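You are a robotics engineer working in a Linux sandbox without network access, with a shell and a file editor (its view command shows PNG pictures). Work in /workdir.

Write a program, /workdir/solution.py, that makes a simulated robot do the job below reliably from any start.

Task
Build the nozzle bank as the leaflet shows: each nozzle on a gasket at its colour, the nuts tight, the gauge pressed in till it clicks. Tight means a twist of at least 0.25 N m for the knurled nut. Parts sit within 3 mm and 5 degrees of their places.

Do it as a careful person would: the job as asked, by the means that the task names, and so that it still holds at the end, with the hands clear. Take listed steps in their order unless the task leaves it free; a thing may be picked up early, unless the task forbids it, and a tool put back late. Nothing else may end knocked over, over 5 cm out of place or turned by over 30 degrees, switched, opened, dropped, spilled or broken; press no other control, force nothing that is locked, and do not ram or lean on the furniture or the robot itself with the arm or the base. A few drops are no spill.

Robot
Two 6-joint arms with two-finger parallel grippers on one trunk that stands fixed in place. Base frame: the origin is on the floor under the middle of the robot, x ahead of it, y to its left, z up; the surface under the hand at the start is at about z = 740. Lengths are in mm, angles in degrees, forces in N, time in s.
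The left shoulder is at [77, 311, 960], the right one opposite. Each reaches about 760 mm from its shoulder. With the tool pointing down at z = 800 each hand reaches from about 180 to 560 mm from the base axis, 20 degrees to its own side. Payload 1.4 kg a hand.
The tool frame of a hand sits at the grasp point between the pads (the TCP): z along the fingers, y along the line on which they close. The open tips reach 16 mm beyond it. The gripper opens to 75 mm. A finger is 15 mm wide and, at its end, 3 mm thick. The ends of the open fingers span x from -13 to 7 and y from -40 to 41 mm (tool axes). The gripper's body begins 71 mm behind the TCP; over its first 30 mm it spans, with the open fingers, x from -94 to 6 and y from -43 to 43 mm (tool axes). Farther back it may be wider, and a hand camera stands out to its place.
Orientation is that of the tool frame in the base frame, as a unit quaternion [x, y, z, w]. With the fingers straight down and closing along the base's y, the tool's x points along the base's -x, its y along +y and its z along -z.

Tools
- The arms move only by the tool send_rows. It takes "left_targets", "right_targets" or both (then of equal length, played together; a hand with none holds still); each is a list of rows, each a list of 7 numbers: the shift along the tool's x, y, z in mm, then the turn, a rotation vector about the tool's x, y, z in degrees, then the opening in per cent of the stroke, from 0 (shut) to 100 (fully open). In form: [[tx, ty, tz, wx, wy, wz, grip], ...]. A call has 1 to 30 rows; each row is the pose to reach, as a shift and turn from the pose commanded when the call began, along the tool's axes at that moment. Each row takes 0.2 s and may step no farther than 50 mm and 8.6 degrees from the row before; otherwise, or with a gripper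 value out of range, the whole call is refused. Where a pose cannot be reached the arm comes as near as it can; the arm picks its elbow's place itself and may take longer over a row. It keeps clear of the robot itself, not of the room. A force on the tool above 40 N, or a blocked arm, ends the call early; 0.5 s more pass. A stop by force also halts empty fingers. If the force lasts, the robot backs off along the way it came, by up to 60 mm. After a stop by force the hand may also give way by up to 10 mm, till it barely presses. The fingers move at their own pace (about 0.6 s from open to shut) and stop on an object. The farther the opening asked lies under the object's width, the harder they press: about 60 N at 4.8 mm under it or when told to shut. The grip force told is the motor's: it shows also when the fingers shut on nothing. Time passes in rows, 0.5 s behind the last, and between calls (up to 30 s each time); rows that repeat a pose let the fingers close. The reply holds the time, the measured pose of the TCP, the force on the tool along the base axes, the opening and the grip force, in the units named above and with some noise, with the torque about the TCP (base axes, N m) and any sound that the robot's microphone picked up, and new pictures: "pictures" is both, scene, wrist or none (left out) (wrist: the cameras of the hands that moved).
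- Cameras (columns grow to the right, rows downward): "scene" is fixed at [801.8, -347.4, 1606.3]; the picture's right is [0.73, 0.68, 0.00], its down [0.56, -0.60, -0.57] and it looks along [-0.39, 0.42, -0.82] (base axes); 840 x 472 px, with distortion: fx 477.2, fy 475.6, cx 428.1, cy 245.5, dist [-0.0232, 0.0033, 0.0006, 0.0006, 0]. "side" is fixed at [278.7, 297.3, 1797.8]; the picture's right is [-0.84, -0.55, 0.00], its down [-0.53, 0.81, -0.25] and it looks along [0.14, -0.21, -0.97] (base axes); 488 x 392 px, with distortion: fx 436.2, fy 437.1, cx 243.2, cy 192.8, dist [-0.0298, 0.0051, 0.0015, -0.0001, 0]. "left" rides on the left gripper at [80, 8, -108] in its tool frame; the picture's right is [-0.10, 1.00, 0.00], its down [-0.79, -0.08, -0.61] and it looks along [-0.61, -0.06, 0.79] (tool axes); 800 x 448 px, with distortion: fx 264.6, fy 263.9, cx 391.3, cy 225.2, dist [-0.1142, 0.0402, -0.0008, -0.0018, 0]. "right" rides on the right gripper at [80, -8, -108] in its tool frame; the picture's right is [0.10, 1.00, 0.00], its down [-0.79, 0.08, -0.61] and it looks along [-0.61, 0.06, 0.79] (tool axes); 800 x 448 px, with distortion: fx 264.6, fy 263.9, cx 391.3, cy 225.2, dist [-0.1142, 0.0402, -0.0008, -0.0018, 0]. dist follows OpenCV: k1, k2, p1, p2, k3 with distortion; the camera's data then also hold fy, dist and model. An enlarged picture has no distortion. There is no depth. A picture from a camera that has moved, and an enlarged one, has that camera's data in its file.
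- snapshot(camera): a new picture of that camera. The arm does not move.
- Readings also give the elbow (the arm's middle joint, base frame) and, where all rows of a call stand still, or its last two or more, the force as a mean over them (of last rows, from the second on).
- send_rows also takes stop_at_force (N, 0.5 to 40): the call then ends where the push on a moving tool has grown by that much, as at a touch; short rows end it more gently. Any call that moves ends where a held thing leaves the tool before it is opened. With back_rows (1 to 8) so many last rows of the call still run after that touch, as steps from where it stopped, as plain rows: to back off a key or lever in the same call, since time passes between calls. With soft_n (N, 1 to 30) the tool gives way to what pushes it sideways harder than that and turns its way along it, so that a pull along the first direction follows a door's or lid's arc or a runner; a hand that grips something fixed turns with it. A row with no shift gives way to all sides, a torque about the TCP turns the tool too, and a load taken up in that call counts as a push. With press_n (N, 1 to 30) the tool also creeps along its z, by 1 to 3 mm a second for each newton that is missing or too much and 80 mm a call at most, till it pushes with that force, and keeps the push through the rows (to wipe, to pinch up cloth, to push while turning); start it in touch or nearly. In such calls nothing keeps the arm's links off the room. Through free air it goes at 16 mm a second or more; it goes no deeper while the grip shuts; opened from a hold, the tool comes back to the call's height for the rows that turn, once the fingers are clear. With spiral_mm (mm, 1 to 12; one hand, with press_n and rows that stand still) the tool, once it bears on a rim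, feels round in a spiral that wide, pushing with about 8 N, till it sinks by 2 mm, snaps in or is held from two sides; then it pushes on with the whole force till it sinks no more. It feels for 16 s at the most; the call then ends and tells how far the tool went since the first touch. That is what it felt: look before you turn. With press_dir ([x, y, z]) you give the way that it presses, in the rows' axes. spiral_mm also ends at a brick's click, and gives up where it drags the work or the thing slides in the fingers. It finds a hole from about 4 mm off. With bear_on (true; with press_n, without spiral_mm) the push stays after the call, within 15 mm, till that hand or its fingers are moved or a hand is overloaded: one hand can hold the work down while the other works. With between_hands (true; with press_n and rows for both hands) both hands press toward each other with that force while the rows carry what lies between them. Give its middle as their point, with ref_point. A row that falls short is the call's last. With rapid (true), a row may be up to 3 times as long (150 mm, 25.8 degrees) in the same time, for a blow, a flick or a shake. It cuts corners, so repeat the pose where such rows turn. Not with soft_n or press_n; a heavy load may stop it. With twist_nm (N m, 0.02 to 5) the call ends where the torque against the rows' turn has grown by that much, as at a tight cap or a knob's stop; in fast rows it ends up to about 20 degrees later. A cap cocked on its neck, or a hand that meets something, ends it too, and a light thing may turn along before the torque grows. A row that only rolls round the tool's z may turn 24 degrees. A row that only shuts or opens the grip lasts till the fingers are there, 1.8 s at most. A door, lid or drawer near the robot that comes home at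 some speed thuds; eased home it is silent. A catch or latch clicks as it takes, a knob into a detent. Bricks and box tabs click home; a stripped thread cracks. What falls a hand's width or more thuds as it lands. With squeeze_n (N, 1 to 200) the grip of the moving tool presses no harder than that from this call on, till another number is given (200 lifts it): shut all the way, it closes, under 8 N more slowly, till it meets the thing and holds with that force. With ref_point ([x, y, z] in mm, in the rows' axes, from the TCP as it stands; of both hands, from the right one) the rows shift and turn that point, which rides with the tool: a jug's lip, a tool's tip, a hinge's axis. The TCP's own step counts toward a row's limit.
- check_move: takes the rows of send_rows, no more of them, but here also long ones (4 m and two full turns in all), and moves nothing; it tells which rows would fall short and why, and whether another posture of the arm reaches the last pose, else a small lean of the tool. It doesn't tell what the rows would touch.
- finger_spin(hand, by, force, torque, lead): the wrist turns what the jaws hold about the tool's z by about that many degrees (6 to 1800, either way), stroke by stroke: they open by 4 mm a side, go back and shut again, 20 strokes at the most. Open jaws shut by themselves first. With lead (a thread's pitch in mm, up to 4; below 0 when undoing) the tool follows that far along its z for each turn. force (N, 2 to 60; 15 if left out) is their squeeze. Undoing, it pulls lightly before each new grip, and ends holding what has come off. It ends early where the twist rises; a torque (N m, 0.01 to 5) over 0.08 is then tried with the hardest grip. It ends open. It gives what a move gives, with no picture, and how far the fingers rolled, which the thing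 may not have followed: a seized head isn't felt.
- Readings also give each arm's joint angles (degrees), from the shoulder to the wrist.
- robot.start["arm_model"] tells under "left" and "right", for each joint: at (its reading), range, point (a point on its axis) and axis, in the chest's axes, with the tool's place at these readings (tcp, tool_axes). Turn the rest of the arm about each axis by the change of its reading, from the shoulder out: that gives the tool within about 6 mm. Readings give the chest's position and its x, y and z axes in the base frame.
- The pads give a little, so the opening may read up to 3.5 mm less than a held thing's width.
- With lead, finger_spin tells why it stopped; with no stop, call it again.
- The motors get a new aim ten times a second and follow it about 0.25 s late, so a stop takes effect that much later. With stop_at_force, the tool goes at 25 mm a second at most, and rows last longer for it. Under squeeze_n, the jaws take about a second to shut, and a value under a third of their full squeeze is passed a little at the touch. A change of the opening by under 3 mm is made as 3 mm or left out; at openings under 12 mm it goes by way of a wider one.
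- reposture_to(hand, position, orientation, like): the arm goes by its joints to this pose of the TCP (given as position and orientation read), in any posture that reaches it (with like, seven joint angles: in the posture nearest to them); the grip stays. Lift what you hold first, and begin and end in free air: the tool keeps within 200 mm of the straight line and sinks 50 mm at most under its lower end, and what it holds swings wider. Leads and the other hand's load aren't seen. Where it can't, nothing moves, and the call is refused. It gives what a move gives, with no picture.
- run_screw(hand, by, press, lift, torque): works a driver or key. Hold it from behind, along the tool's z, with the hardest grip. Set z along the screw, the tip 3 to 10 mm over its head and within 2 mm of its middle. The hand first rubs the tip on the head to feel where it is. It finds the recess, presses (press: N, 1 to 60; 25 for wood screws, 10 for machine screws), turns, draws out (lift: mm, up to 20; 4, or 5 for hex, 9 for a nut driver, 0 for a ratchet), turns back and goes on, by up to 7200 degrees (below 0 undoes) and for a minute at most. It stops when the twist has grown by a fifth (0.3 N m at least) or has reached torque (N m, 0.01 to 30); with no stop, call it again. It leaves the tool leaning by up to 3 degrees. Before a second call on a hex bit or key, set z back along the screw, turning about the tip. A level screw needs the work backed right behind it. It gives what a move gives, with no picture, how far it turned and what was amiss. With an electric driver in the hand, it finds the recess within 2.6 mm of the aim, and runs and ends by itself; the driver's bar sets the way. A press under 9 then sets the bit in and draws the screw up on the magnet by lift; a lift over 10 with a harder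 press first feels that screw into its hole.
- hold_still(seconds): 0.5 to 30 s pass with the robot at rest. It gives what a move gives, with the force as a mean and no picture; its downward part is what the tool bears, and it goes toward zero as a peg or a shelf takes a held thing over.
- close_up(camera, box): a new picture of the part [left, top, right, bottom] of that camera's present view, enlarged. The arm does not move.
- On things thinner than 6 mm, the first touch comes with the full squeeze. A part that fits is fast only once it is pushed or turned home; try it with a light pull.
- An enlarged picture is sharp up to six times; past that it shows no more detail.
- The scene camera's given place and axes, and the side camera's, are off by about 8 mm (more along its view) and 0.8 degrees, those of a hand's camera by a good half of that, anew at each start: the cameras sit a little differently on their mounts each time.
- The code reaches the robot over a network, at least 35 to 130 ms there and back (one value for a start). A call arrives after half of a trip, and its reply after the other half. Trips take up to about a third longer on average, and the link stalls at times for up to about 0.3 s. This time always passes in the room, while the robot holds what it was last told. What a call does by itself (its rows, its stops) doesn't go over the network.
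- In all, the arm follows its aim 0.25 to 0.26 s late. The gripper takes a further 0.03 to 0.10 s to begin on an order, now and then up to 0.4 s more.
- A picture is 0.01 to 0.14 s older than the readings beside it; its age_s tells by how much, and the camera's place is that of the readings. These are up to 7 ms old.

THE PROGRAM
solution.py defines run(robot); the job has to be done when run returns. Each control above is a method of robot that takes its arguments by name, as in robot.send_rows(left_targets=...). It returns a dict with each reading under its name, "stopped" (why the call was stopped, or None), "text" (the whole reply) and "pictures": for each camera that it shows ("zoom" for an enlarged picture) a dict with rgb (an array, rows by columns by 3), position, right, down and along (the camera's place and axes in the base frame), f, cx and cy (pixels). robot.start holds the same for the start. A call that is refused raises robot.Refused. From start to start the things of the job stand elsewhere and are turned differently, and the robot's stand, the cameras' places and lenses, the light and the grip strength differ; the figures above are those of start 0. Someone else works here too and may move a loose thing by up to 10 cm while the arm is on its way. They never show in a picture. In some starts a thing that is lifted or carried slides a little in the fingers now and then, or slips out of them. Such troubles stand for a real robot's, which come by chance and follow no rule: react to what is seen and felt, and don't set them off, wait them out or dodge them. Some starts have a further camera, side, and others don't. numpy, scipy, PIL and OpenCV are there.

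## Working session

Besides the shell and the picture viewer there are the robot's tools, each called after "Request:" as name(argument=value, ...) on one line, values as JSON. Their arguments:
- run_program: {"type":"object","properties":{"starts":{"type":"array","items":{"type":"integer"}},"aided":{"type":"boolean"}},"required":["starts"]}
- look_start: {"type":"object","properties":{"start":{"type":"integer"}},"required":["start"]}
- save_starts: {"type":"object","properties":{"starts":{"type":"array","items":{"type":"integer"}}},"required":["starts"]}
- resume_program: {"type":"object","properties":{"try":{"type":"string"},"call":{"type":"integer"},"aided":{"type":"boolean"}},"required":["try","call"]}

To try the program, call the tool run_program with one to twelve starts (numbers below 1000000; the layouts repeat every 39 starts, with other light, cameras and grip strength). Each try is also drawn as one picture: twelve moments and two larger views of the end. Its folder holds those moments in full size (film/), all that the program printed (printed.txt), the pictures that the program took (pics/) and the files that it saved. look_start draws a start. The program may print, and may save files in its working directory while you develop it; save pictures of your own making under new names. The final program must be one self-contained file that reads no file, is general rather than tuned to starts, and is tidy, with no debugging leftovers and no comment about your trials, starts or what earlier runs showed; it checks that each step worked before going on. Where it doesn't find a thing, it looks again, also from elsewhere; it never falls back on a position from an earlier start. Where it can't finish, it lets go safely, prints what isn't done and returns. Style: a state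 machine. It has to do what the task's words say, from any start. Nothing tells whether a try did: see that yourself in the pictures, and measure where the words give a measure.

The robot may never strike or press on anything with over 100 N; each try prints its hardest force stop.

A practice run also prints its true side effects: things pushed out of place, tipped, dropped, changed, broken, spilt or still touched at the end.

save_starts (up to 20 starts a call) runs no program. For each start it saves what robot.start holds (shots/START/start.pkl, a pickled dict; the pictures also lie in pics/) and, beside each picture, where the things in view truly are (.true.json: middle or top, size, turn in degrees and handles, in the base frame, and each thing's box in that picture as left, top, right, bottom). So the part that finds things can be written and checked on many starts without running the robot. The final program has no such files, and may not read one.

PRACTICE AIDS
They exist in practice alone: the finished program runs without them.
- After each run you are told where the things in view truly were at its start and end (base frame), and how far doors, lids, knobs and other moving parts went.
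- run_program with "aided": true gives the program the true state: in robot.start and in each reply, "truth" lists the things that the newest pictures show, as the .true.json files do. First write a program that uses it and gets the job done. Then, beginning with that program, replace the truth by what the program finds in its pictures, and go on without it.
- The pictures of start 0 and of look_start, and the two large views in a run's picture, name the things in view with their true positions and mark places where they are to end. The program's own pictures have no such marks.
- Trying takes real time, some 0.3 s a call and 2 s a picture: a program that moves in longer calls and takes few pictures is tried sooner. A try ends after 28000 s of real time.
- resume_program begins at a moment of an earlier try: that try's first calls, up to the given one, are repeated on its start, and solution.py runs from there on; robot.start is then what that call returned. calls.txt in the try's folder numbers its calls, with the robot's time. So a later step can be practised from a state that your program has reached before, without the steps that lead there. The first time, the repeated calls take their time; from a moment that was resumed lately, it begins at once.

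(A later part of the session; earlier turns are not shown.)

Request:
run_program(starts=[3,4,7,9,11,13,15,28], aided=true)

```text
start 3: the program ran to its end; ended at 1061 s after 509 calls; force stops 0; side effects: none; picture: runs/023_start3/film.png
truly, at the start (base frame, mm): manifold block middle [568.0, -30.0, 778.0], turned 90.0 degrees; white gasket middle [400.0, 223.0, 759.0], turned -90.0 degrees; yellow nozzle middle [460.0, 290.0, 769.0], turned -90.0 degrees; white gasket middle [400.0, 161.0, 759.0], turned -90.0 degrees; blue nozzle middle [264.0, 308.0, 761.0], turned -69.0 degrees; white gasket middle [400.0, 2.0, 759.0], turned -90.0 degrees; green nozzle middle [386.0, 273.0, 769.0], turned -73.0 degrees; white gasket middle [400.0, -60.0, 759.0], turned -90.0 degrees; red nozzle middle [427.0, 414.0, 769.0], turned -88.0 degrees; knurled nut middle [352.0, -190.0, 755.0], turned -166.0 degrees; knurled nut middle [181.0, -196.0, 750.0], turned 138.0 degrees; knurled nut middle [472.0, -197.0, 758.0], turned -90.0 degrees; knurled nut middle [489.0, -289.0, 758.0], turned -14.0 degrees; vacuum gauge middle [299.0, -124.0, 759.0], turned 111.0 degrees; nozzle bank board middle [518.0, 55.0, 754.0], turned -90.0 degrees
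truly, at the end (base frame, mm): manifold block middle [305.0, 117.0, 770.0], turned 85.0 degrees; white gasket middle [312.0, 234.0, 792.0], turned -85.0 degrees; yellow nozzle middle [293.0, 25.0, 815.0], turned -116.0 degrees; white gasket middle [306.0, 164.0, 792.0], turned -95.0 degrees; blue nozzle middle [299.0, 94.0, 815.0], turned -115.0 degrees; white gasket middle [299.0, 94.0, 792.0], turned -96.0 degrees; green nozzle middle [305.0, 164.0, 815.0], turned -76.0 degrees; white gasket middle [292.0, 24.0, 792.0], turned -99.0 degrees; red nozzle middle [312.0, 234.0, 815.0], turned -86.0 degrees; knurled nut middle [341.0, -183.0, 750.0], turned -167.0 degrees; knurled nut middle [181.0, -196.0, 750.0], turned 138.0 degrees; knurled nut middle [472.0, -197.0, 758.0], turned -90.0 degrees; knurled nut middle [489.0, -289.0, 758.0], turned -14.0 degrees; vacuum gauge middle [288.0, -113.0, 754.0], turned 99.0 degrees; gas meter middle [190.0, -735.0, 940.0], turned 180.0 degrees; dust cap middle [255.0, -750.0, 1075.0], turned -180.0 degrees
207 Setback: the left arm was stopped: stopped in row 8 (left hand): the held thing left the tool; the commanded pose is now the measured one
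258 Setback: the yellow nozzle is not where it was
339 Setback: the nut does not come up
402 Setback: the nut does not come up
452 Setback: the left arm does not reach that far
506 Setback: the nut is not where it was
509 Not done: put on the nut at the red port; put on the nut at the green port; put on the nut at the blue port; put on the nut at the yellow port; tighten the nut at the red port; tighten the nut at the green port; tighten the nut at the blue port; tighten the nut at the yellow port; press in the gauge at the gauge port

start 4: the program ran to its end; ended at 2274 s after 1096 calls; force stops 0; side effects: none; picture: runs/023_start4/film.png
truly, at the start (base frame, mm): manifold block middle [661.0, 78.0, 778.0], turned -84.0 degrees; white gasket middle [500.0, 223.0, 759.0], turned -90.0 degrees; yellow nozzle middle [560.0, 290.0, 769.0], turned -90.0 degrees; white gasket middle [500.0, 161.0, 759.0], turned -90.0 degrees; blue nozzle middle [272.0, 220.0, 761.0], turned -73.0 degrees; white gasket middle [500.0, 2.0, 759.0], turned -90.0 degrees; green nozzle middle [498.0, 290.0, 769.0], turned -90.0 degrees; white gasket middle [500.0, -60.0, 759.0], turned -90.0 degrees; red nozzle middle [551.0, 448.0, 752.0], turned 17.0 degrees; knurled nut middle [502.0, -217.0, 758.0], turned -176.0 degrees; knurled nut middle [315.0, -237.0, 750.0], turned 74.0 degrees; knurled nut middle [593.0, -168.0, 758.0], turned -149.0 degrees; knurled nut middle [589.0, -257.0, 758.0], turned -170.0 degrees; vacuum gauge middle [438.0, -118.0, 759.0], turned 79.0 degrees; nozzle bank board middle [618.0, 55.0, 754.0], turned -90.0 degrees
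truly, at the end (base frame, mm): manifold block middle [342.0, 9.0, 770.0], turned -97.0 degrees; white gasket middle [357.0, 101.0, 792.0], turned -164.0 degrees; yellow nozzle middle [358.0, 101.0, 815.0], turned -21.0 degrees; white gasket middle [349.0, 32.0, 792.0], turned 171.0 degrees; blue nozzle middle [349.0, 32.0, 815.0], turned -53.0 degrees; white gasket middle [332.0, -107.0, 792.0], turned -29.0 degrees; green nozzle middle [341.0, -38.0, 815.0], turned -127.0 degrees; white gasket middle [341.0, -38.0, 792.0], turned -35.0 degrees; red nozzle middle [333.0, -107.0, 815.0], turned -30.0 degrees; knurled nut middle [349.0, 31.0, 792.0], turned 153.0 degrees; knurled nut middle [341.0, -38.0, 792.0], turned 49.0 degrees; knurled nut middle [357.0, 101.0, 792.0], turned -172.0 degrees; knurled nut middle [333.0, -108.0, 792.0], turned 171.0 degrees; vacuum gauge middle [364.0, 158.0, 797.0], turned -96.0 degrees; gas meter middle [290.0, -735.0, 940.0], turned 180.0 degrees; dust cap middle [225.0, -750.0, 1075.0], turned -180.0 degrees
150 Setback: the gasket does not go on
247 Setback: the gasket does not go on
350 Setback: the gasket does not go on
906 Setback: the right arm does not reach that far
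914 Setback: the gauge is not where it was
1024 Setback: the gauge does not go on
1096 The nozzle bank is built.

start 7: the program ran to its end; ended at 2292 s after 1112 calls; force stops 0; side effects: none; picture: runs/023_start7/film.png
truly, at the start (base frame, mm): manifold block middle [544.0, -21.0, 778.0], turned -90.0 degrees; white gasket middle [451.0, 155.0, 759.0], turned -90.0 degrees; yellow nozzle middle [510.0, 222.0, 769.0], turned -90.0 degrees; white gasket middle [451.0, 93.0, 759.0], turned -90.0 degrees; blue nozzle middle [267.0, 234.0, 761.0], turned -67.0 degrees; white gasket middle [451.0, -66.0, 759.0], turned -90.0 degrees; green nozzle middle [368.0, 251.0, 761.0], turned -146.0 degrees; white gasket middle [451.0, -128.0, 759.0], turned -90.0 degrees; red nozzle middle [473.0, 295.0, 769.0], turned -39.0 degrees; knurled nut middle [452.0, -243.0, 758.0], turned 135.0 degrees; knurled nut middle [335.0, -303.0, 750.0], turned 174.0 degrees; knurled nut middle [544.0, -263.0, 758.0], turned 95.0 degrees; knurled nut middle [524.0, -337.0, 758.0], turned -90.0 degrees; vacuum gauge middle [349.0, -159.0, 759.0], turned -112.0 degrees; gas meter middle [240.0, -785.0, 940.0], turned 180.0 degrees; nozzle bank board middle [569.0, -13.0, 754.0], turned -90.0 degrees
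truly, at the end (base frame, mm): manifold block middle [294.0, 27.0, 770.0], turned -106.0 degrees; white gasket middle [323.0, 116.0, 792.0], turned -102.0 degrees; yellow nozzle middle [324.0, 116.0, 815.0], turned -170.0 degrees; white gasket middle [303.0, 48.0, 792.0], turned -131.0 degrees; blue nozzle middle [304.0, 49.0, 815.0], turned -40.0 degrees; white gasket middle [285.0, -19.0, 792.0], turned -89.0 degrees; green nozzle middle [285.0, -19.0, 815.0], turned -168.0 degrees; white gasket middle [265.0, -86.0, 792.0], turned -141.0 degrees; red nozzle middle [266.0, -86.0, 815.0], turned -51.0 degrees; knurled nut middle [323.0, 115.0, 792.0], turned 73.0 degrees; knurled nut middle [304.0, 48.0, 792.0], turned 151.0 degrees; knurled nut middle [266.0, -86.0, 792.0], turned 137.0 degrees; knurled nut middle [285.0, -19.0, 792.0], turned -153.0 degrees; vacuum gauge middle [347.0, -197.0, 754.0], turned -11.0 degrees; gas meter middle [240.0, -785.0, 940.0], turned 180.0 degrees; dust cap middle [305.0, -800.0, 1075.0], turned -180.0 degrees
100 Setback: the right arm was stopped: stopped in row 23 (right hand): the held thing left the tool; the commanded pose is now the measured one
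241 Setback: the gasket does not go on
382 Setback: the gasket does not go on
509 Setback: the right arm was stopped: stopped in row 6 (right hand): the held thing left the tool; the commanded pose is now the measured one
589 Setback: the nut is not where it was
662 Setback: the nut does not come up
1047 Setback: the left arm does not reach that far
1051 Setback: the gauge stands a little differently
1101 Setback: the right arm was stopped: out of reach
1109 Setback: the gauge is not where it was
1112 Not done: press in the gauge at the gauge port

start 9: the program ran to its end; ended at 1824 s after 901 calls; force stops 0; side effects: none; picture: runs/023_start9/film.png
truly, at the start (base frame, mm): manifold block middle [593.0, 46.0, 778.0], turned -90.0 degrees; white gasket middle [500.0, 223.0, 759.0], turned -90.0 degrees; yellow nozzle middle [520.0, 276.0, 769.0], turned -162.0 degrees; white gasket middle [500.0, 161.0, 759.0], turned -90.0 degrees; blue nozzle middle [372.0, 369.0, 761.0], turned 76.0 degrees; white gasket middle [500.0, 2.0, 759.0], turned -90.0 degrees; green nozzle middle [366.0, 225.0, 761.0], turned 132.0 degrees; white gasket middle [500.0, -60.0, 759.0], turned -90.0 degrees; red nozzle middle [546.0, 402.0, 769.0], turned -67.0 degrees; knurled nut middle [454.0, -206.0, 755.0], turned 45.0 degrees; knurled nut middle [484.0, -276.0, 758.0], turned -146.0 degrees; knurled nut middle [578.0, -227.0, 758.0], turned -175.0 degrees; knurled nut middle [648.0, -252.0, 758.0], turned 130.0 degrees; vacuum gauge middle [405.0, -129.0, 759.0], turned -4.0 degrees; nozzle bank board middle [618.0, 55.0, 754.0], turned -90.0 degrees
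truly, at the end (base frame, mm): manifold block middle [297.0, -17.0, 770.0], turned -94.0 degrees; white gasket middle [307.0, 76.0, 792.0], turned -91.0 degrees; yellow nozzle middle [307.0, 76.0, 815.0], turned 126.0 degrees; white gasket middle [303.0, 6.0, 792.0], turned -115.0 degrees; blue nozzle middle [302.0, 7.0, 815.0], turned 63.0 degrees; white gasket middle [298.0, -64.0, 792.0], turned 48.0 degrees; green nozzle middle [298.0, -63.0, 815.0], turned 130.0 degrees; white gasket middle [293.0, -134.0, 792.0], turned -8.0 degrees; red nozzle middle [294.0, -133.0, 815.0], turned -150.0 degrees; knurled nut middle [302.0, 6.0, 792.0], turned 21.0 degrees; knurled nut middle [294.0, -133.0, 792.0], turned -170.0 degrees; knurled nut middle [307.0, 76.0, 792.0], turned 165.0 degrees; knurled nut middle [298.0, -64.0, 792.0], turned 119.0 degrees; vacuum gauge middle [310.0, 133.0, 797.0], turned -36.0 degrees; gas meter middle [290.0, -735.0, 940.0], turned 180.0 degrees; dust cap middle [225.0, -750.0, 1075.0], turned -180.0 degrees
113 Setback: the left arm does not reach that far
262 Setback: the gasket does not go on
322 Setback: the blue nozzle is not where it was
471 Setback: the nut does not come up
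901 The nozzle bank is built.

start 11: the program ran to its end; ended at 1578 s after 770 calls; force stops 0; side effects: none; picture: runs/023_start11/film.png
truly, at the start (base frame, mm): manifold block middle [669.0, 107.0, 778.0], turned -81.0 degrees; white gasket middle [500.0, 273.0, 759.0], turned -90.0 degrees; yellow nozzle middle [561.0, 305.0, 769.0], turned 67.0 degrees; white gasket middle [500.0, 211.0, 759.0], turned -90.0 degrees; blue nozzle middle [488.0, 457.0, 769.0], turned 159.0 degrees; white gasket middle [500.0, 52.0, 759.0], turned -90.0 degrees; green nozzle middle [328.0, 283.0, 761.0], turned -84.0 degrees; white gasket middle [500.0, -10.0, 759.0], turned -90.0 degrees; red nozzle middle [560.0, 410.0, 769.0], turned -90.0 degrees; knurled nut middle [315.0, -31.0, 750.0], turned 65.0 degrees; knurled nut middle [387.0, -227.0, 750.0], turned 138.0 degrees; knurled nut middle [605.0, -130.0, 758.0], turned -73.0 degrees; knurled nut middle [594.0, -223.0, 758.0], turned 77.0 degrees; vacuum gauge middle [503.0, -75.0, 773.0], turned -90.0 degrees; gas meter middle [290.0, -685.0, 940.0], turned 180.0 degrees; dust cap middle [355.0, -700.0, 1075.0], turned -180.0 degrees
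truly, at the end (base frame, mm): manifold block middle [385.0, 10.0, 770.0], turned -83.0 degrees; white gasket middle [377.0, 103.0, 792.0], turned -81.0 degrees; yellow nozzle middle [378.0, 104.0, 815.0], turned 132.0 degrees; white gasket middle [386.0, 34.0, 792.0], turned -83.0 degrees; blue nozzle middle [386.0, 34.0, 815.0], turned 163.0 degrees; white gasket middle [395.0, -36.0, 792.0], turned -128.0 degrees; green nozzle middle [395.0, -36.0, 815.0], turned -72.0 degrees; white gasket middle [404.0, -105.0, 792.0], turned -12.0 degrees; red nozzle middle [404.0, -105.0, 815.0], turned 79.0 degrees; knurled nut middle [378.0, 103.0, 792.0], turned -152.0 degrees; knurled nut middle [404.0, -105.0, 792.0], turned 128.0 degrees; knurled nut middle [386.0, 34.0, 792.0], turned -87.0 degrees; knurled nut middle [395.0, -35.0, 792.0], turned 73.0 degrees; vacuum gauge middle [370.0, 160.0, 797.0], turned -39.0 degrees; gas meter middle [290.0, -685.0, 940.0], turned 180.0 degrees; dust cap middle [225.0, -700.0, 1075.0], turned -180.0 degrees
177 Setback: the yellow nozzle is not where it was
294 Setback: the left arm was stopped: stopped in row 8 (left hand): the held thing left the tool; the commanded pose is now the measured one
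770 The nozzle bank is built.

start 13: the program ran to its end; ended at 1237 s after 602 calls; force stops 0; side effects: none; picture: runs/023_start13/film.png
truly, at the start (base frame, mm): manifold block middle [493.0, 96.0, 778.0], turned -90.0 degrees; white gasket middle [400.0, 273.0, 759.0], turned -90.0 degrees; yellow nozzle middle [442.0, 362.0, 769.0], turned 23.0 degrees; white gasket middle [400.0, 211.0, 759.0], turned -90.0 degrees; blue nozzle middle [214.0, 402.0, 761.0], turned -167.0 degrees; white gasket middle [400.0, 52.0, 759.0], turned -90.0 degrees; green nozzle middle [374.0, 341.0, 769.0], turned -179.0 degrees; white gasket middle [400.0, -10.0, 759.0], turned -90.0 degrees; red nozzle middle [422.0, 499.0, 752.0], turned 0.0 degrees; knurled nut middle [400.0, -147.0, 758.0], turned -90.0 degrees; knurled nut middle [211.0, -131.0, 750.0], turned -98.0 degrees; knurled nut middle [519.0, -132.0, 758.0], turned 114.0 degrees; knurled nut middle [472.0, -219.0, 758.0], turned -90.0 degrees; vacuum gauge middle [303.0, -114.0, 759.0], turned -121.0 degrees; nozzle bank board middle [518.0, 105.0, 754.0], turned -90.0 degrees
truly, at the end (base frame, mm): manifold block middle [304.0, 129.0, 770.0], turned -91.0 degrees; white gasket middle [309.0, 223.0, 792.0], turned -94.0 degrees; yellow nozzle middle [309.0, 223.0, 815.0], turned 25.0 degrees; white gasket middle [309.0, 153.0, 792.0], turned -95.0 degrees; blue nozzle middle [308.0, 153.0, 815.0], turned 156.0 degrees; green nozzle middle [308.0, 83.0, 815.0], turned -179.0 degrees; red nozzle middle [307.0, 12.0, 815.0], turned -167.0 degrees; knurled nut middle [308.0, 82.0, 792.0], turned -111.0 degrees; knurled nut middle [309.0, 222.0, 792.0], turned -116.0 degrees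; knurled nut middle [309.0, 152.0, 792.0], turned 109.0 degrees; knurled nut middle [307.0, 12.0, 792.0], turned -103.0 degrees; vacuum gauge middle [310.0, 279.0, 797.0], turned -120.0 degrees; gas meter middle [190.0, -685.0, 940.0], turned 180.0 degrees; dust cap middle [255.0, -700.0, 1075.0], turned -180.0 degrees
602 The nozzle bank is built.

start 15: the program ran to its end; ended at 364 s after 155 calls; force stops 0; side effects: none; picture: runs/023_start15/film.png
truly, at the start (base frame, mm): manifold block middle [634.0, 116.0, 778.0], turned -80.0 degrees; white gasket middle [454.0, 171.0, 759.0], turned -89.0 degrees; yellow nozzle middle [514.0, 239.0, 769.0], turned -89.0 degrees; white gasket middle [455.0, 109.0, 759.0], turned -89.0 degrees; blue nozzle middle [470.0, 408.0, 752.0], turned 1.0 degrees; white gasket middle [457.0, -50.0, 759.0], turned -89.0 degrees; green nozzle middle [381.0, 205.0, 752.0], turned 93.0 degrees; white gasket middle [457.0, -112.0, 759.0], turned -89.0 degrees; red nozzle middle [513.0, 309.0, 769.0], turned -89.0 degrees; knurled nut middle [332.0, -235.0, 750.0], turned 77.0 degrees; knurled nut middle [459.0, -321.0, 758.0], turned -89.0 degrees; knurled nut middle [531.0, -248.0, 758.0], turned -89.0 degrees; knurled nut middle [583.0, -310.0, 758.0], turned -111.0 degrees; vacuum gauge middle [354.0, -160.0, 759.0], turned -70.0 degrees; gas meter middle [240.0, -785.0, 940.0], turned 180.0 degrees; nozzle bank board middle [574.0, 4.0, 754.0], turned -89.0 degrees
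truly, at the end (base frame, mm): manifold block middle [593.0, 177.0, 778.0], turned -84.0 degrees; white gasket middle [454.0, 171.0, 759.0], turned -89.0 degrees; yellow nozzle middle [513.0, 239.0, 769.0], turned -89.0 degrees; white gasket middle [455.0, 109.0, 759.0], turned -89.0 degrees; blue nozzle middle [470.0, 408.0, 752.0], turned 1.0 degrees; white gasket middle [456.0, -50.0, 759.0], turned -89.0 degrees; green nozzle middle [381.0, 205.0, 752.0], turned 93.0 degrees; white gasket middle [457.0, -112.0, 759.0], turned -89.0 degrees; red nozzle middle [513.0, 309.0, 769.0], turned -89.0 degrees; knurled nut middle [332.0, -235.0, 750.0], turned 77.0 degrees; knurled nut middle [459.0, -321.0, 758.0], turned -89.0 degrees; knurled nut middle [531.0, -248.0, 758.0], turned -89.0 degrees; knurled nut middle [583.0, -310.0, 758.0], turned -111.0 degrees; vacuum gauge middle [354.0, -160.0, 759.0], turned -70.0 degrees; gas meter middle [240.0, -785.0, 940.0], turned 180.0 degrees; dust cap middle [305.0, -800.0, 1075.0], turned -180.0 degrees
69 Setback: the left arm was stopped: out of reach
89 Setback: the left arm was stopped: out of reach
100 Setback: the left arm was stopped: out of reach
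152 Setback: the left arm was stopped: out of reach
155 Not done: put on the gasket at the yellow port; put on the gasket at the blue port; put on the gasket at the green port; put on the gasket at the red port; put on the yellow nozzle at the yellow port; put on the blue nozzle at the blue port; put on the green nozzle at the green port; put on the red nozzle at the red port; put on the nut at the yellow port; put on the nut at the blue port; put on the nut at the green port; put on the nut at the red port; tighten the nut at the yellow port; tighten the nut at the blue port; tighten the nut at the green port; tighten the nut at the red port; press in the gauge at the gauge port

start 28: the program ran to its end; ended at 1198 s after 551 calls; force stops 0; side effects: none; picture: runs/023_start28/film.png
truly, at the start (base frame, mm): manifold block middle [593.0, 46.0, 778.0], turned -90.0 degrees; white gasket middle [500.0, 223.0, 759.0], turned -90.0 degrees; yellow nozzle middle [560.0, 290.0, 769.0], turned -90.0 degrees; white gasket middle [500.0, 161.0, 759.0], turned -90.0 degrees; blue nozzle middle [482.0, 445.0, 752.0], turned 158.0 degrees; white gasket middle [500.0, 2.0, 759.0], turned -90.0 degrees; green nozzle middle [343.0, 220.0, 761.0], turned 148.0 degrees; white gasket middle [500.0, -60.0, 759.0], turned -90.0 degrees; red nozzle middle [523.0, 334.0, 769.0], turned -165.0 degrees; knurled nut middle [484.0, -189.0, 758.0], turned 7.0 degrees; knurled nut middle [535.0, -275.0, 758.0], turned 66.0 degrees; knurled nut middle [644.0, -185.0, 758.0], turned 130.0 degrees; knurled nut middle [629.0, -303.0, 758.0], turned -33.0 degrees; vacuum gauge middle [503.0, -125.0, 773.0], turned -90.0 degrees; gas meter middle [290.0, -735.0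, 940.0], turned 180.0 degrees
truly, at the end (base frame, mm): manifold block middle [304.0, -29.0, 770.0], turned -91.0 degrees; white gasket middle [310.0, 65.0, 792.0], turned -86.0 degrees; yellow nozzle middle [309.0, 64.0, 815.0], turned -54.0 degrees; white gasket middle [309.0, -5.0, 792.0], turned -91.0 degrees; blue nozzle middle [511.0, 422.0, 757.0], turned 41.0 degrees; white gasket middle [307.0, -75.0, 792.0], turned 12.0 degrees; green nozzle middle [343.0, 220.0, 761.0], turned 148.0 degrees; white gasket middle [307.0, -145.0, 792.0], turned -22.0 degrees; red nozzle middle [378.0, 386.0, 761.0], turned -135.0 degrees; knurled nut middle [484.0, -189.0, 758.0], turned 7.0 degrees; knurled nut middle [535.0, -275.0, 758.0], turned 66.0 degrees; knurled nut middle [644.0, -185.0, 758.0], turned 129.0 degrees; knurled nut middle [629.0, -303.0, 758.0], turned -33.0 degrees; vacuum gauge middle [503.0, -125.0, 773.0], turned -91.0 degrees; gas meter middle [290.0, -735.0, 940.0], turned 180.0 degrees; dust cap middle [225.0, -750.0, 1075.0], turned -180.0 degrees
300 Setback: the gasket does not go on
369 Setback: the blue nozzle is not where it was
435 Setback: the left arm was stopped: stopped in row 5 (left hand): the held thing left the tool; the commanded pose is now the measured one
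492 Setback: the blue nozzle is not where it was
548 Setback: the blue nozzle is not where it was
551 Not done: put on the blue nozzle at the blue port; put on the green nozzle at the green port; put on the red nozzle at the red port; put on the nut at the yellow port; put on the nut at the blue port; put on the nut at the green port; put on the nut at the red port; tighten the nut at the yellow port; tighten the nut at the blue port; tighten the nut at the green port; tighten the nut at the red port; press in the gauge at the gauge port
```

```bash
cd /workdir; wc -l src/*; cat src/a_base.py src/d_arm.py
```

```text
   137 src/a_base.py
   220 src/b_shapes.py
   295 src/c_vision.py
   294 src/d_arm.py
   181 src/e_world.py
   129 src/f_search.py
   274 src/g_plan.py
   409 src/h_skills.py
   229 src/i_job.py
  2168 total
"""Builds the nozzle bank: gaskets, nozzles, nuts and gauge on the manifold block.

Lengths are in mm, angles in degrees, forces in N and torques in N m. The world frame is
the robot's base frame, pinned to the board by the hand cameras.
"""
from collections import Counter, namedtuple
from functools import cached_property, lru_cache
from itertools import product

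import cv2
import numpy as np
from scipy.optimize import least_squares
from scipy.spatial.transform import Rotation

X, Y, Z = np.eye(3)
TABLE_Z, BOARD_Z = 740.0, 748.0
TABLE_FRONT = -405.0   # the table's near edge, from the middle of the board


class Setback(Exception):
    """A step did not work out; the state machine looks again and tries anew."""


# ---------------------------------------------------------------------------- geometry

def norm(v):
    return np.linalg.norm(v, axis=-1)


def unit(v):
    v = np.asarray(v, float)
    return v / (norm(v)[..., None] + 1e-12)


def apply(matrix, v):
    return (matrix @ np.asarray(v, float)[..., None])[..., 0]


def transposed(matrix):
    return np.swapaxes(matrix, -1, -2)


def turn(vector):
    """Rotation matrix (or a stack of them) of a rotation vector in degrees."""
    vector = np.radians(vector)
    return Rotation.from_rotvec(vector.reshape(-1, 3)).as_matrix().reshape(vector.shape + (3,))


def turn_vector(matrix):
    vector = Rotation.from_matrix(matrix.reshape(-1, 3, 3)).as_rotvec()
    return np.degrees(vector).reshape(matrix.shape[:-1])


def about(axis, degrees):
    return turn(np.multiply.outer(degrees, axis))


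def angle(a, b):
    return np.degrees(np.arccos(np.clip((unit(a) * unit(b)).sum(-1), -1, 1)))


def wrap(degrees):
    return (degrees + 180) % 360 - 180


def azimuth(v):
    return np.degrees(np.arctan2(v[..., 1], v[..., 0]))


def heading(degrees):
    return about(Z, degrees)[..., 0]


def swing(a, b):
    """The shortest rotation that takes direction a to direction b."""
    axis = np.cross(a, b)
    return turn(unit(axis if norm(axis) > 1e-9 else np.cross(a, X + 0.3 * Y)) * angle(a, b))


def grid(*axes):
    """All combinations of the given values, one column per axis."""
    return np.stack(np.meshgrid(*axes, indexing="ij"), -1).reshape(-1, len(axes)).astype(float)


class Pose:
    """A rigid placement, or a stack of them: origin p and axes R."""

    def __init__(self, p=(0, 0, 0), R=np.eye(3)):
        p, R = np.asarray(p, float), np.asarray(R, float)
        stack = np.broadcast_shapes(p.shape[:-1], R.shape[:-2])
        self.p, self.R = np.broadcast_to(p, stack + (3,)), np.broadcast_to(R, stack + (3, 3))

    def __matmul__(self, other):
        return Pose(self.p + apply(self.R, other.p), self.R @ other.R)

    def __call__(self, points):
        origin = self.p if self.p.ndim == 1 else self.p[:, None]
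        return np.asarray(points, float) @ transposed(self.R) + origin

    def __getitem__(self, index):
        return Pose(self.p[index], self.R[index])

    def inverse(self):
        return Pose(-apply(transposed(self.R), self.p), transposed(self.R))

    def shifted(self, shift):
        return Pose(self.p + shift, self.R)

    def moved(self, step, pivot=None):
        """Turned by step[3:] about the pivot (else its origin) and shifted by step[:3]."""
        pivot, rotation = self.p if pivot is None else pivot, turn(step[..., 3:])
        return Pose(pivot + apply(rotation, self.p - pivot) + step[..., :3], rotation @ self.R)

    def minus(self, other):
        """The step that takes the other pose to this one."""
        return np.concatenate([self.p - other.p, turn_vector(self.R @ transposed(other.R))], -1)

    @property
    def axis(self):
        return self.R[..., 2]

    @property
    def yaw(self):
        return azimuth(self.R[..., 0])

    @property
    def tilt(self):
        return angle(self.axis, Z)


def level(x, y, z, yaw=0.0):
    return Pose([x, y, z], about(Z, yaw))


def tool_axes(yaw, tilt=0.0):
    """Fingers down with the hand camera facing along yaw; tilt leans the fingertips that way."""
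    return about(Z, yaw) @ about(-Y, tilt) @ np.diag([-1.0, 1.0, -1.0])


# ---------------------------------------------------------------------------- arms

JOINTS = [0, 1, 3, 4, 5, 6]
STIFFNESS = np.radians([80, 80, 80, 10, 10, 10])         # N m per degree
FRICTION = np.array([0.35, 0.75, 0.65, 0.55, 0.45, 0.4])  # degrees that a joint trails its aim
BACKLASH = np.array([0.15, 0, 0, 0, 0.08, 0.05])          # half the play behind the motor
# Deviations to expect: base, camera, joint zeros, sag per N m, backlash.
ERROR_SPREAD = np.r_[15, 15, 8, 1, 1, 1.5, 6, 6, 6, 1, 1, 2, [2] * 6, 0, 0.1, 0.15, 0.6, 0.8, 0, 0.4 * BACKLASH]


Shot = namedtuple("Shot", "picture q play opening")


class Chain:
    """The joints of an arm as its motors see them. Takes one posture or a stack."""

    def __init__(self, model, chest):
        self.zero = np.array(model["at"])[JOINTS]
        self.low, self.high = np.array(model["range"])[JOINTS].T
        self.points = np.array(model["point"])[JOINTS] + chest
        self.axes = unit(np.array(model["axis"])[JOINTS])
        self.tool = Pose(np.array(model["tcp"]) + chest, turn(turn_vector(np.array(model["tool_axes"]).T)))

    def forward(self, q):
        """The tool's pose, and the place and axis of each joint."""
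        turns = turn(self.axes * (q - self.zero)[..., None])
        shifts = self.points - apply(turns, self.points)
        rotation, shift, points, axes = np.eye(3), np.zeros(3), [], []
        for k in range(6):
            shift, rotation = shift + apply(rotation, shifts[..., k, :]), rotation @ turns[..., k, :, :]
            points.append(shift + rotation @ self.points[k])
            axes.append(rotation @ self.axes[k])
        return Pose(shift, rotation) @ self.tool, np.stack(points, -2), np.stack(axes, -2)

    def pose(self, q):
        return self.forward(q)[0]

    def jacobian(self, q):
        """The tool's pose, and its step for one degree of each joint."""
        pose, points, axes = self.forward(q)
        shifts = np.radians(np.cross(axes, pose.p[..., None, :] - points))
        return pose, transposed(np.concatenate([shifts, axes], -1))

    def solve(self, goal, q, margin=3.0):
        """The posture for a tool pose, searched from q, and whether it gets there."""
        weights = np.array([1, 1, 1, 3, 3, 3])
        for _ in range(25):
            pose, jacobian = self.jacobian(q)
            error, jacobian = goal.minus(pose) * weights, jacobian * weights[:, None]
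            if norm(error).max() < 0.02:
                break
            normal = transposed(jacobian) @ jacobian + 0.02 * np.eye(6)
            step = np.linalg.solve(normal, transposed(jacobian) @ error[..., None])[..., 0]
            step /= np.maximum(1, abs(step).max(-1, keepdims=True) / 20)
            q = np.clip(q + step, self.low + margin, self.high - margin)
        return q, norm(error) < 0.3

    def torques(self, q, load):
        """What the joints bear of the arm's own weight and of a load on the tool, in N m."""
        pose, points, axes = self.forward(q)
        joint = np.moveaxis(points, -2, 0)
        weights = [(13, (joint[1] + joint[2]) / 2, 2), (10, (joint[2] + joint[3]) / 2, 3), (4.5, joint[4], 4),
                   (3.5, joint[5], 5), (7, pose.p + pose.R @ [-44, 0, -100], 6), (load, pose.p, 6)]
        return sum((np.cross(place[..., None, :] - points, -Z * weight) * axes).sum(-1) * (np.arange(6) < bearers)
                   for weight, place, bearers in weights) / 1000


class Arm:
    """One arm: where its hand truly is, and how to get it somewhere in spite of soft joints."""

    def __init__(self, robot, name):
        self.robot, self.name, self.side = robot, name, 1 if name == "left" else -1
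        self.chain = Chain(robot.start["arm_model"][name], np.array(robot.start["chest position"]))
        self.base = self.chain.points[0]
        along, right = unit([-0.6092, -0.0603 * self.side, 0.7908]), unit([-0.0985 * self.side, 0.9951, 0])
        lens_axes = turn(turn_vector(np.array([right, np.cross(along, right), along]).T))
        self.design_mount = self.mount = Pose([80, 8 * self.side, -108], lens_axes)
        self.errors, self.sightings = np.zeros(len(ERROR_SPREAD)), []
        self.friction, self.trim, self.play = FRICTION.copy(), np.zeros(6), np.zeros(6)
        self.grip, self.load, self.held, self.heard = 100.0, 0.0, None, ""
        self.q = self.posture_in(robot.start)
        self.take(robot.start)
        self.aim = self.q.copy()

    # Readings.

    def posture_in(self, reply):
        """The joint angles, sharpened by the tool pose, which is read more finely."""
        q = np.array(reply[f"{self.name}_joint angles"])[JOINTS]
        read = Pose(reply[f"{self.name}_position"], Rotation.from_quat(reply[f"{self.name}_orientation"]).as_matrix())
        pose, jacobian = self.chain.jacobian(q)
        return q + np.linalg.lstsq(np.vstack([jacobian, np.eye(6)]), np.r_[read.minus(pose), np.zeros(6)], None)[0]

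    def take(self, reply, passed=()):
        """Takes a reply in; passed are the postures on the way, which the backlash remembers."""
        for q in [*passed, self.posture_in(reply)]:
            self.play = np.clip(self.play - (q - self.q) / np.maximum(self.backlash, 0.01), -1, 1)
            self.q = q
        self.reply, self.opening = reply, reply[f"{self.name}_grip_width"]
        self.heard += reply.get("heard") or ""

    # The calibrated model. Link angles are those behind the backlash.

    @property
    def backlash(self):
        return BACKLASH + self.errors[24:]

    @property
    def links(self):
        return self.q + self.play * self.backlash

    def bends(self, links, errors):
        return errors[12:18] + errors[18:24] * self.chain.torques(links, self.load)

    def ends(self, errors):
        """The true base against the believed one, and the true camera in the believed tool."""
        return Pose().moved(errors[:6], self.base), self.design_mount.moved(errors[6:12])

    def camera_at(self, links, errors):
        base, camera = self.ends(errors)
        return base @ self.chain.pose(links + self.bends(links, errors)) @ camera

    def tool_at(self, links):
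        return self.camera_at(links, self.errors) @ self.mount.inverse()

    @property
    def tool(self):
        return self.tool_at(self.links)

    def solve(self, tools, near=None):
        """Link angles for true tool poses, and which of them are in reach."""
        base, camera = self.ends(self.errors)
        goal = base.inverse() @ tools @ self.mount @ camera.inverse()
        if near is None:
            outward = azimuth(goal.p + goal.R @ [-44, 0, -180] - self.base)
            roll = np.clip(wrap(azimuth(goal.R[..., 1]) - 90 - outward), -100, 100)
            near = np.stack(np.broadcast_arrays(-outward, 35, 90, 40, 90, roll), -1)
        bent, reached = self.chain.solve(goal, near, margin=0)
        links = bent - self.bends(bent, self.errors)
        links = bent - self.bends(links, self.errors)
        inside = (links > self.chain.low + [2, 2, 8, 2, 2, 2]) & (links < self.chain.high - [2, 2, 25, 2, 2, 2])
        return links, reached & inside.all(-1)

    def strain(self, links):
        """A cost that grows as a posture nears the joints' limits or the end of the reach."""
        spare = np.minimum(links - self.chain.low, self.chain.high - [0, 0, 23, 0, 0, 0] - links)
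        return ((1 - spare / [15, 15, 25, 15, 15, 25]).clip(0) ** 2).sum(-1)

    def clears_itself(self, links, opening):
        """Whether the robot, going by its own readings, finds the hand clear of its beam."""
        hand = hand_shape(round(opening))
        return BEAM.distance(self.chain.pose(links)(np.vstack([hand.body, hand.fingers]))).min(-1) > 5

    def calibrate(self, shot, camera, information):
        """Adds the camera pose measured in a shot and fits the arm's errors to all so far."""
        self.sightings.append((shot.q, shot.play, camera.p, camera.R, information))
        q, play, places, axes, information = map(np.array, zip(*self.sightings))
        covariance = np.linalg.inv(information + 1e-3 * np.eye(6)) + np.diag([0.25] * 3 + [0.006] * 3)
        whitening = transposed(np.linalg.cholesky(np.linalg.inv(covariance)))

        def misfit(shares):
            errors = shares * ERROR_SPREAD
            cameras = self.camera_at(q + play * (BACKLASH + errors[24:]), errors)
            return np.r_[apply(whitening, Pose(places, axes).minus(cameras)).ravel(), shares]

        start = self.errors / np.maximum(ERROR_SPREAD, 1e-9)
        self.errors = least_squares(misfit, start, loss="soft_l1", f_scale=2, max_nfev=15).x * ERROR_SPREAD

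    # Pictures.

    def shoot(self):
        """A new picture, with the readings that go with it."""
        self.send(self.aim[None], pictures="wrist")
        self.shot = Shot(self.reply["pictures"][self.name], self.q, self.play, self.opening)
        return self.shot

    def view_of(self, shot):
        tool = self.tool_at(shot.q + shot.play * self.backlash)
        return View.of(shot.picture, tool @ self.mount, [(hand_shape(round(shot.opening)), tool)])

    def look(self):
        return self.view_of(self.shoot())

    def zoom(self, points):
        """An enlarged picture of the part of the last view that holds these points."""
        view = self.view_of(self.shot)
        pixels, size = view.project(points), view.image.size
        half = size * np.clip(((pixels.max(0) - pixels.min(0)) / size).max() / 2, 0.09, 0.49)
        middle = np.clip((pixels.max(0) + pixels.min(0)) / 2, half + 1, size - half - 1)
        box = [int(edge) for edge in (*(middle - half), *(middle + half))]
        return self.view_of(self.shot._replace(picture=self.robot.close_up(camera=self.name, box=box)["pictures"]["zoom"]))

    def find_mount(self, shots):
        """Where the camera sits on the gripper, from the outlines of the fingers."""
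        sights = [Sight(View.of(s.picture, self.design_mount), hand_shape(round(s.opening, 1))) for s in shots]
        spread, pivot = np.array([5, 5, 5, 0.5, 0.5, 0.5]), self.design_mount.p
        starts = [Matcher([sight], pivot).search([Pose()], spread, 600, 1)[0][0] for sight in sights[:4]]
        fit = best_of(Matcher(sights, pivot).refine(start, Pose(), spread, (5, 4, 3, 2, 2, 2)) for start in starts)
        self.mount = fit.pose.inverse() @ self.design_mount
        return fit.score

    # Moves.

    def wind_up(self, postures, force):
        """How far each motor must lead its link for the tool to exert a force."""
        jacobian = self.chain.jacobian(postures)[1]
        return np.degrees(apply(transposed(jacobian[:, :3]), force)) / 1000 / STIFFNESS

    def droop(self, postures, load):
        """The angle by which a load turns the tool away from where the motors are told to have it."""
        return norm(apply(self.chain.jacobian(postures)[1][:, 3:], self.wind_up(postures, load * Z)))

    def aims_for(self, path, push):
        """What to tell the motors so that the links take this path and push with that force."""
        way = np.clip(np.diff(np.vstack([self.links, path]), axis=0) / 0.06, -1, 1)
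        lead = way * (self.friction + self.backlash) - (1 - abs(way)) * self.play * self.backlash
        return path + lead + self.trim + self.wind_up(path, push + self.load * Z), way[-1]

    def follow(self, path, push=np.zeros(3), hold=1, learn=False, **options):
        """Takes the links along a path, one row of it at a time."""
        path = np.array(path)
        aims, way = self.aims_for(path, push)
        self.send(np.vstack([aims, *[aims[-1:]] * hold]), path[:-1], **options)
        if learn:
            miss = np.clip(path[-1] - self.links, -1.5, 1.5) * (abs(way) == 1)
            self.trim += 0.35 * miss
            self.friction = np.clip(self.friction + 0.12 * miss * way, 0.4 * FRICTION, 2 * FRICTION)

    def send(self, aims, passed=(), **options):
        rows = [self.aim]
        for aim in np.clip(aims, self.chain.low + 0.3, self.chain.high - 0.3):
            step = self.chain.pose(aim).minus(self.chain.pose(rows[-1]))
            count = int(max(norm(step[:3]) / 42, norm(step[3:]) / 7.2)) + 1
            rows += list(np.linspace(rows[-1], aim, count + 1)[1:])
        for first in range(1, len(rows), 30):
            batch, last = np.array(rows[first:first + 30]), first + 30 >= len(rows)
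            steps = (self.chain.pose(self.aim).inverse() @ self.chain.pose(batch)).minus(Pose())
            targets = np.c_[steps, np.full(len(batch), self.grip)].tolist()
            reply = self.robot.send_rows(**{f"{self.name}_targets": targets}, **(options if last else {}))
            self.take(reply, passed if last else ())
            self.aim = batch[-1]
            if reply["stopped"] or "out of reach" in reply["text"]:
                self.aim = self.q.copy()
                raise Setback(f"the {self.name} arm was stopped: {reply['stopped'] or 'out of reach'}")

    def straight(self, goal, pace, start=None):
        """Link angles along the straight way to a tool pose, pace mm apart."""
        start = self.links if start is None else start
        here = self.tool_at(start)
        step = goal.minus(here)
        count = int(max(norm(step[:3]) / pace, norm(step[3:]) / 4)) + 1
        shares = np.arange(1, count + 1)[:, None] / count
        path, reached = self.solve(here.moved(shares * step), np.tile(start, (count, 1)))
        if not reached.all():
            raise Setback(f"the {self.name} arm does not reach that far")
        return path

    def slide(self, goal, pace=8, **options):
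        self.follow(self.straight(goal, pace), **options)

    def settle(self, goal, back, tolerance, point):
        """Brings a point of the tool over its goal, by the same short approach again and again.

        Small steps only make the joints stick and jump, but an approach repeats well.
        """
        for attempt in range(9):
            behind = self.straight(goal.shifted(back), 15)
            swerve = behind[-1] - [0.7, 0, 0, 0, 1.2, 1.2]
            self.follow([*behind[:-1], swerve, swerve, *self.straight(goal, 7, behind[-1])])
            miss = goal(point) - self.tool(point)
            if norm(miss * [1, 1, 0.4]) < tolerance + 0.1 * attempt:
                return
            step = np.r_[miss, 0.4 * goal.minus(self.tool)[3:]]
            jacobian = self.chain.jacobian(self.q)[1]
            gain = max(0.8 - 0.2 * attempt, 0.35)
            self.trim += gain * np.linalg.solve(jacobian.T @ jacobian + 0.02 * np.eye(6), jacobian.T @ step)

    def set_opening(self, opening, **options):
        self.grip = float(np.clip(opening / 0.75, 0, 100))
        self.send(np.tile(self.aim, (3, 1)), **options)

    def back_off(self, distance):
        """Raises the hand, then tells the motors anew where to be."""
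        up = self.chain.pose(self.q).R.T @ unit(Z - self.tool.axis)
        rows = [[*(up * step), 0, 0, 0, self.grip] for step in np.linspace(0, distance, 9)[1:]]
        self.take(self.robot.send_rows(**{f"{self.name}_targets": rows + rows[-1:]}))
        aim = self.aims_for(self.links[None], np.zeros(3))[0][0]
        pose = self.chain.pose(aim)
        self.aim = self.q.copy()
        self.take(self.robot.reposture_to(hand=self.name, position=pose.p.tolist(), like=np.insert(aim, 2, 0).tolist(),
                                          orientation=Rotation.from_matrix(pose.R).as_quat().tolist()))
        self.aim = aim
```

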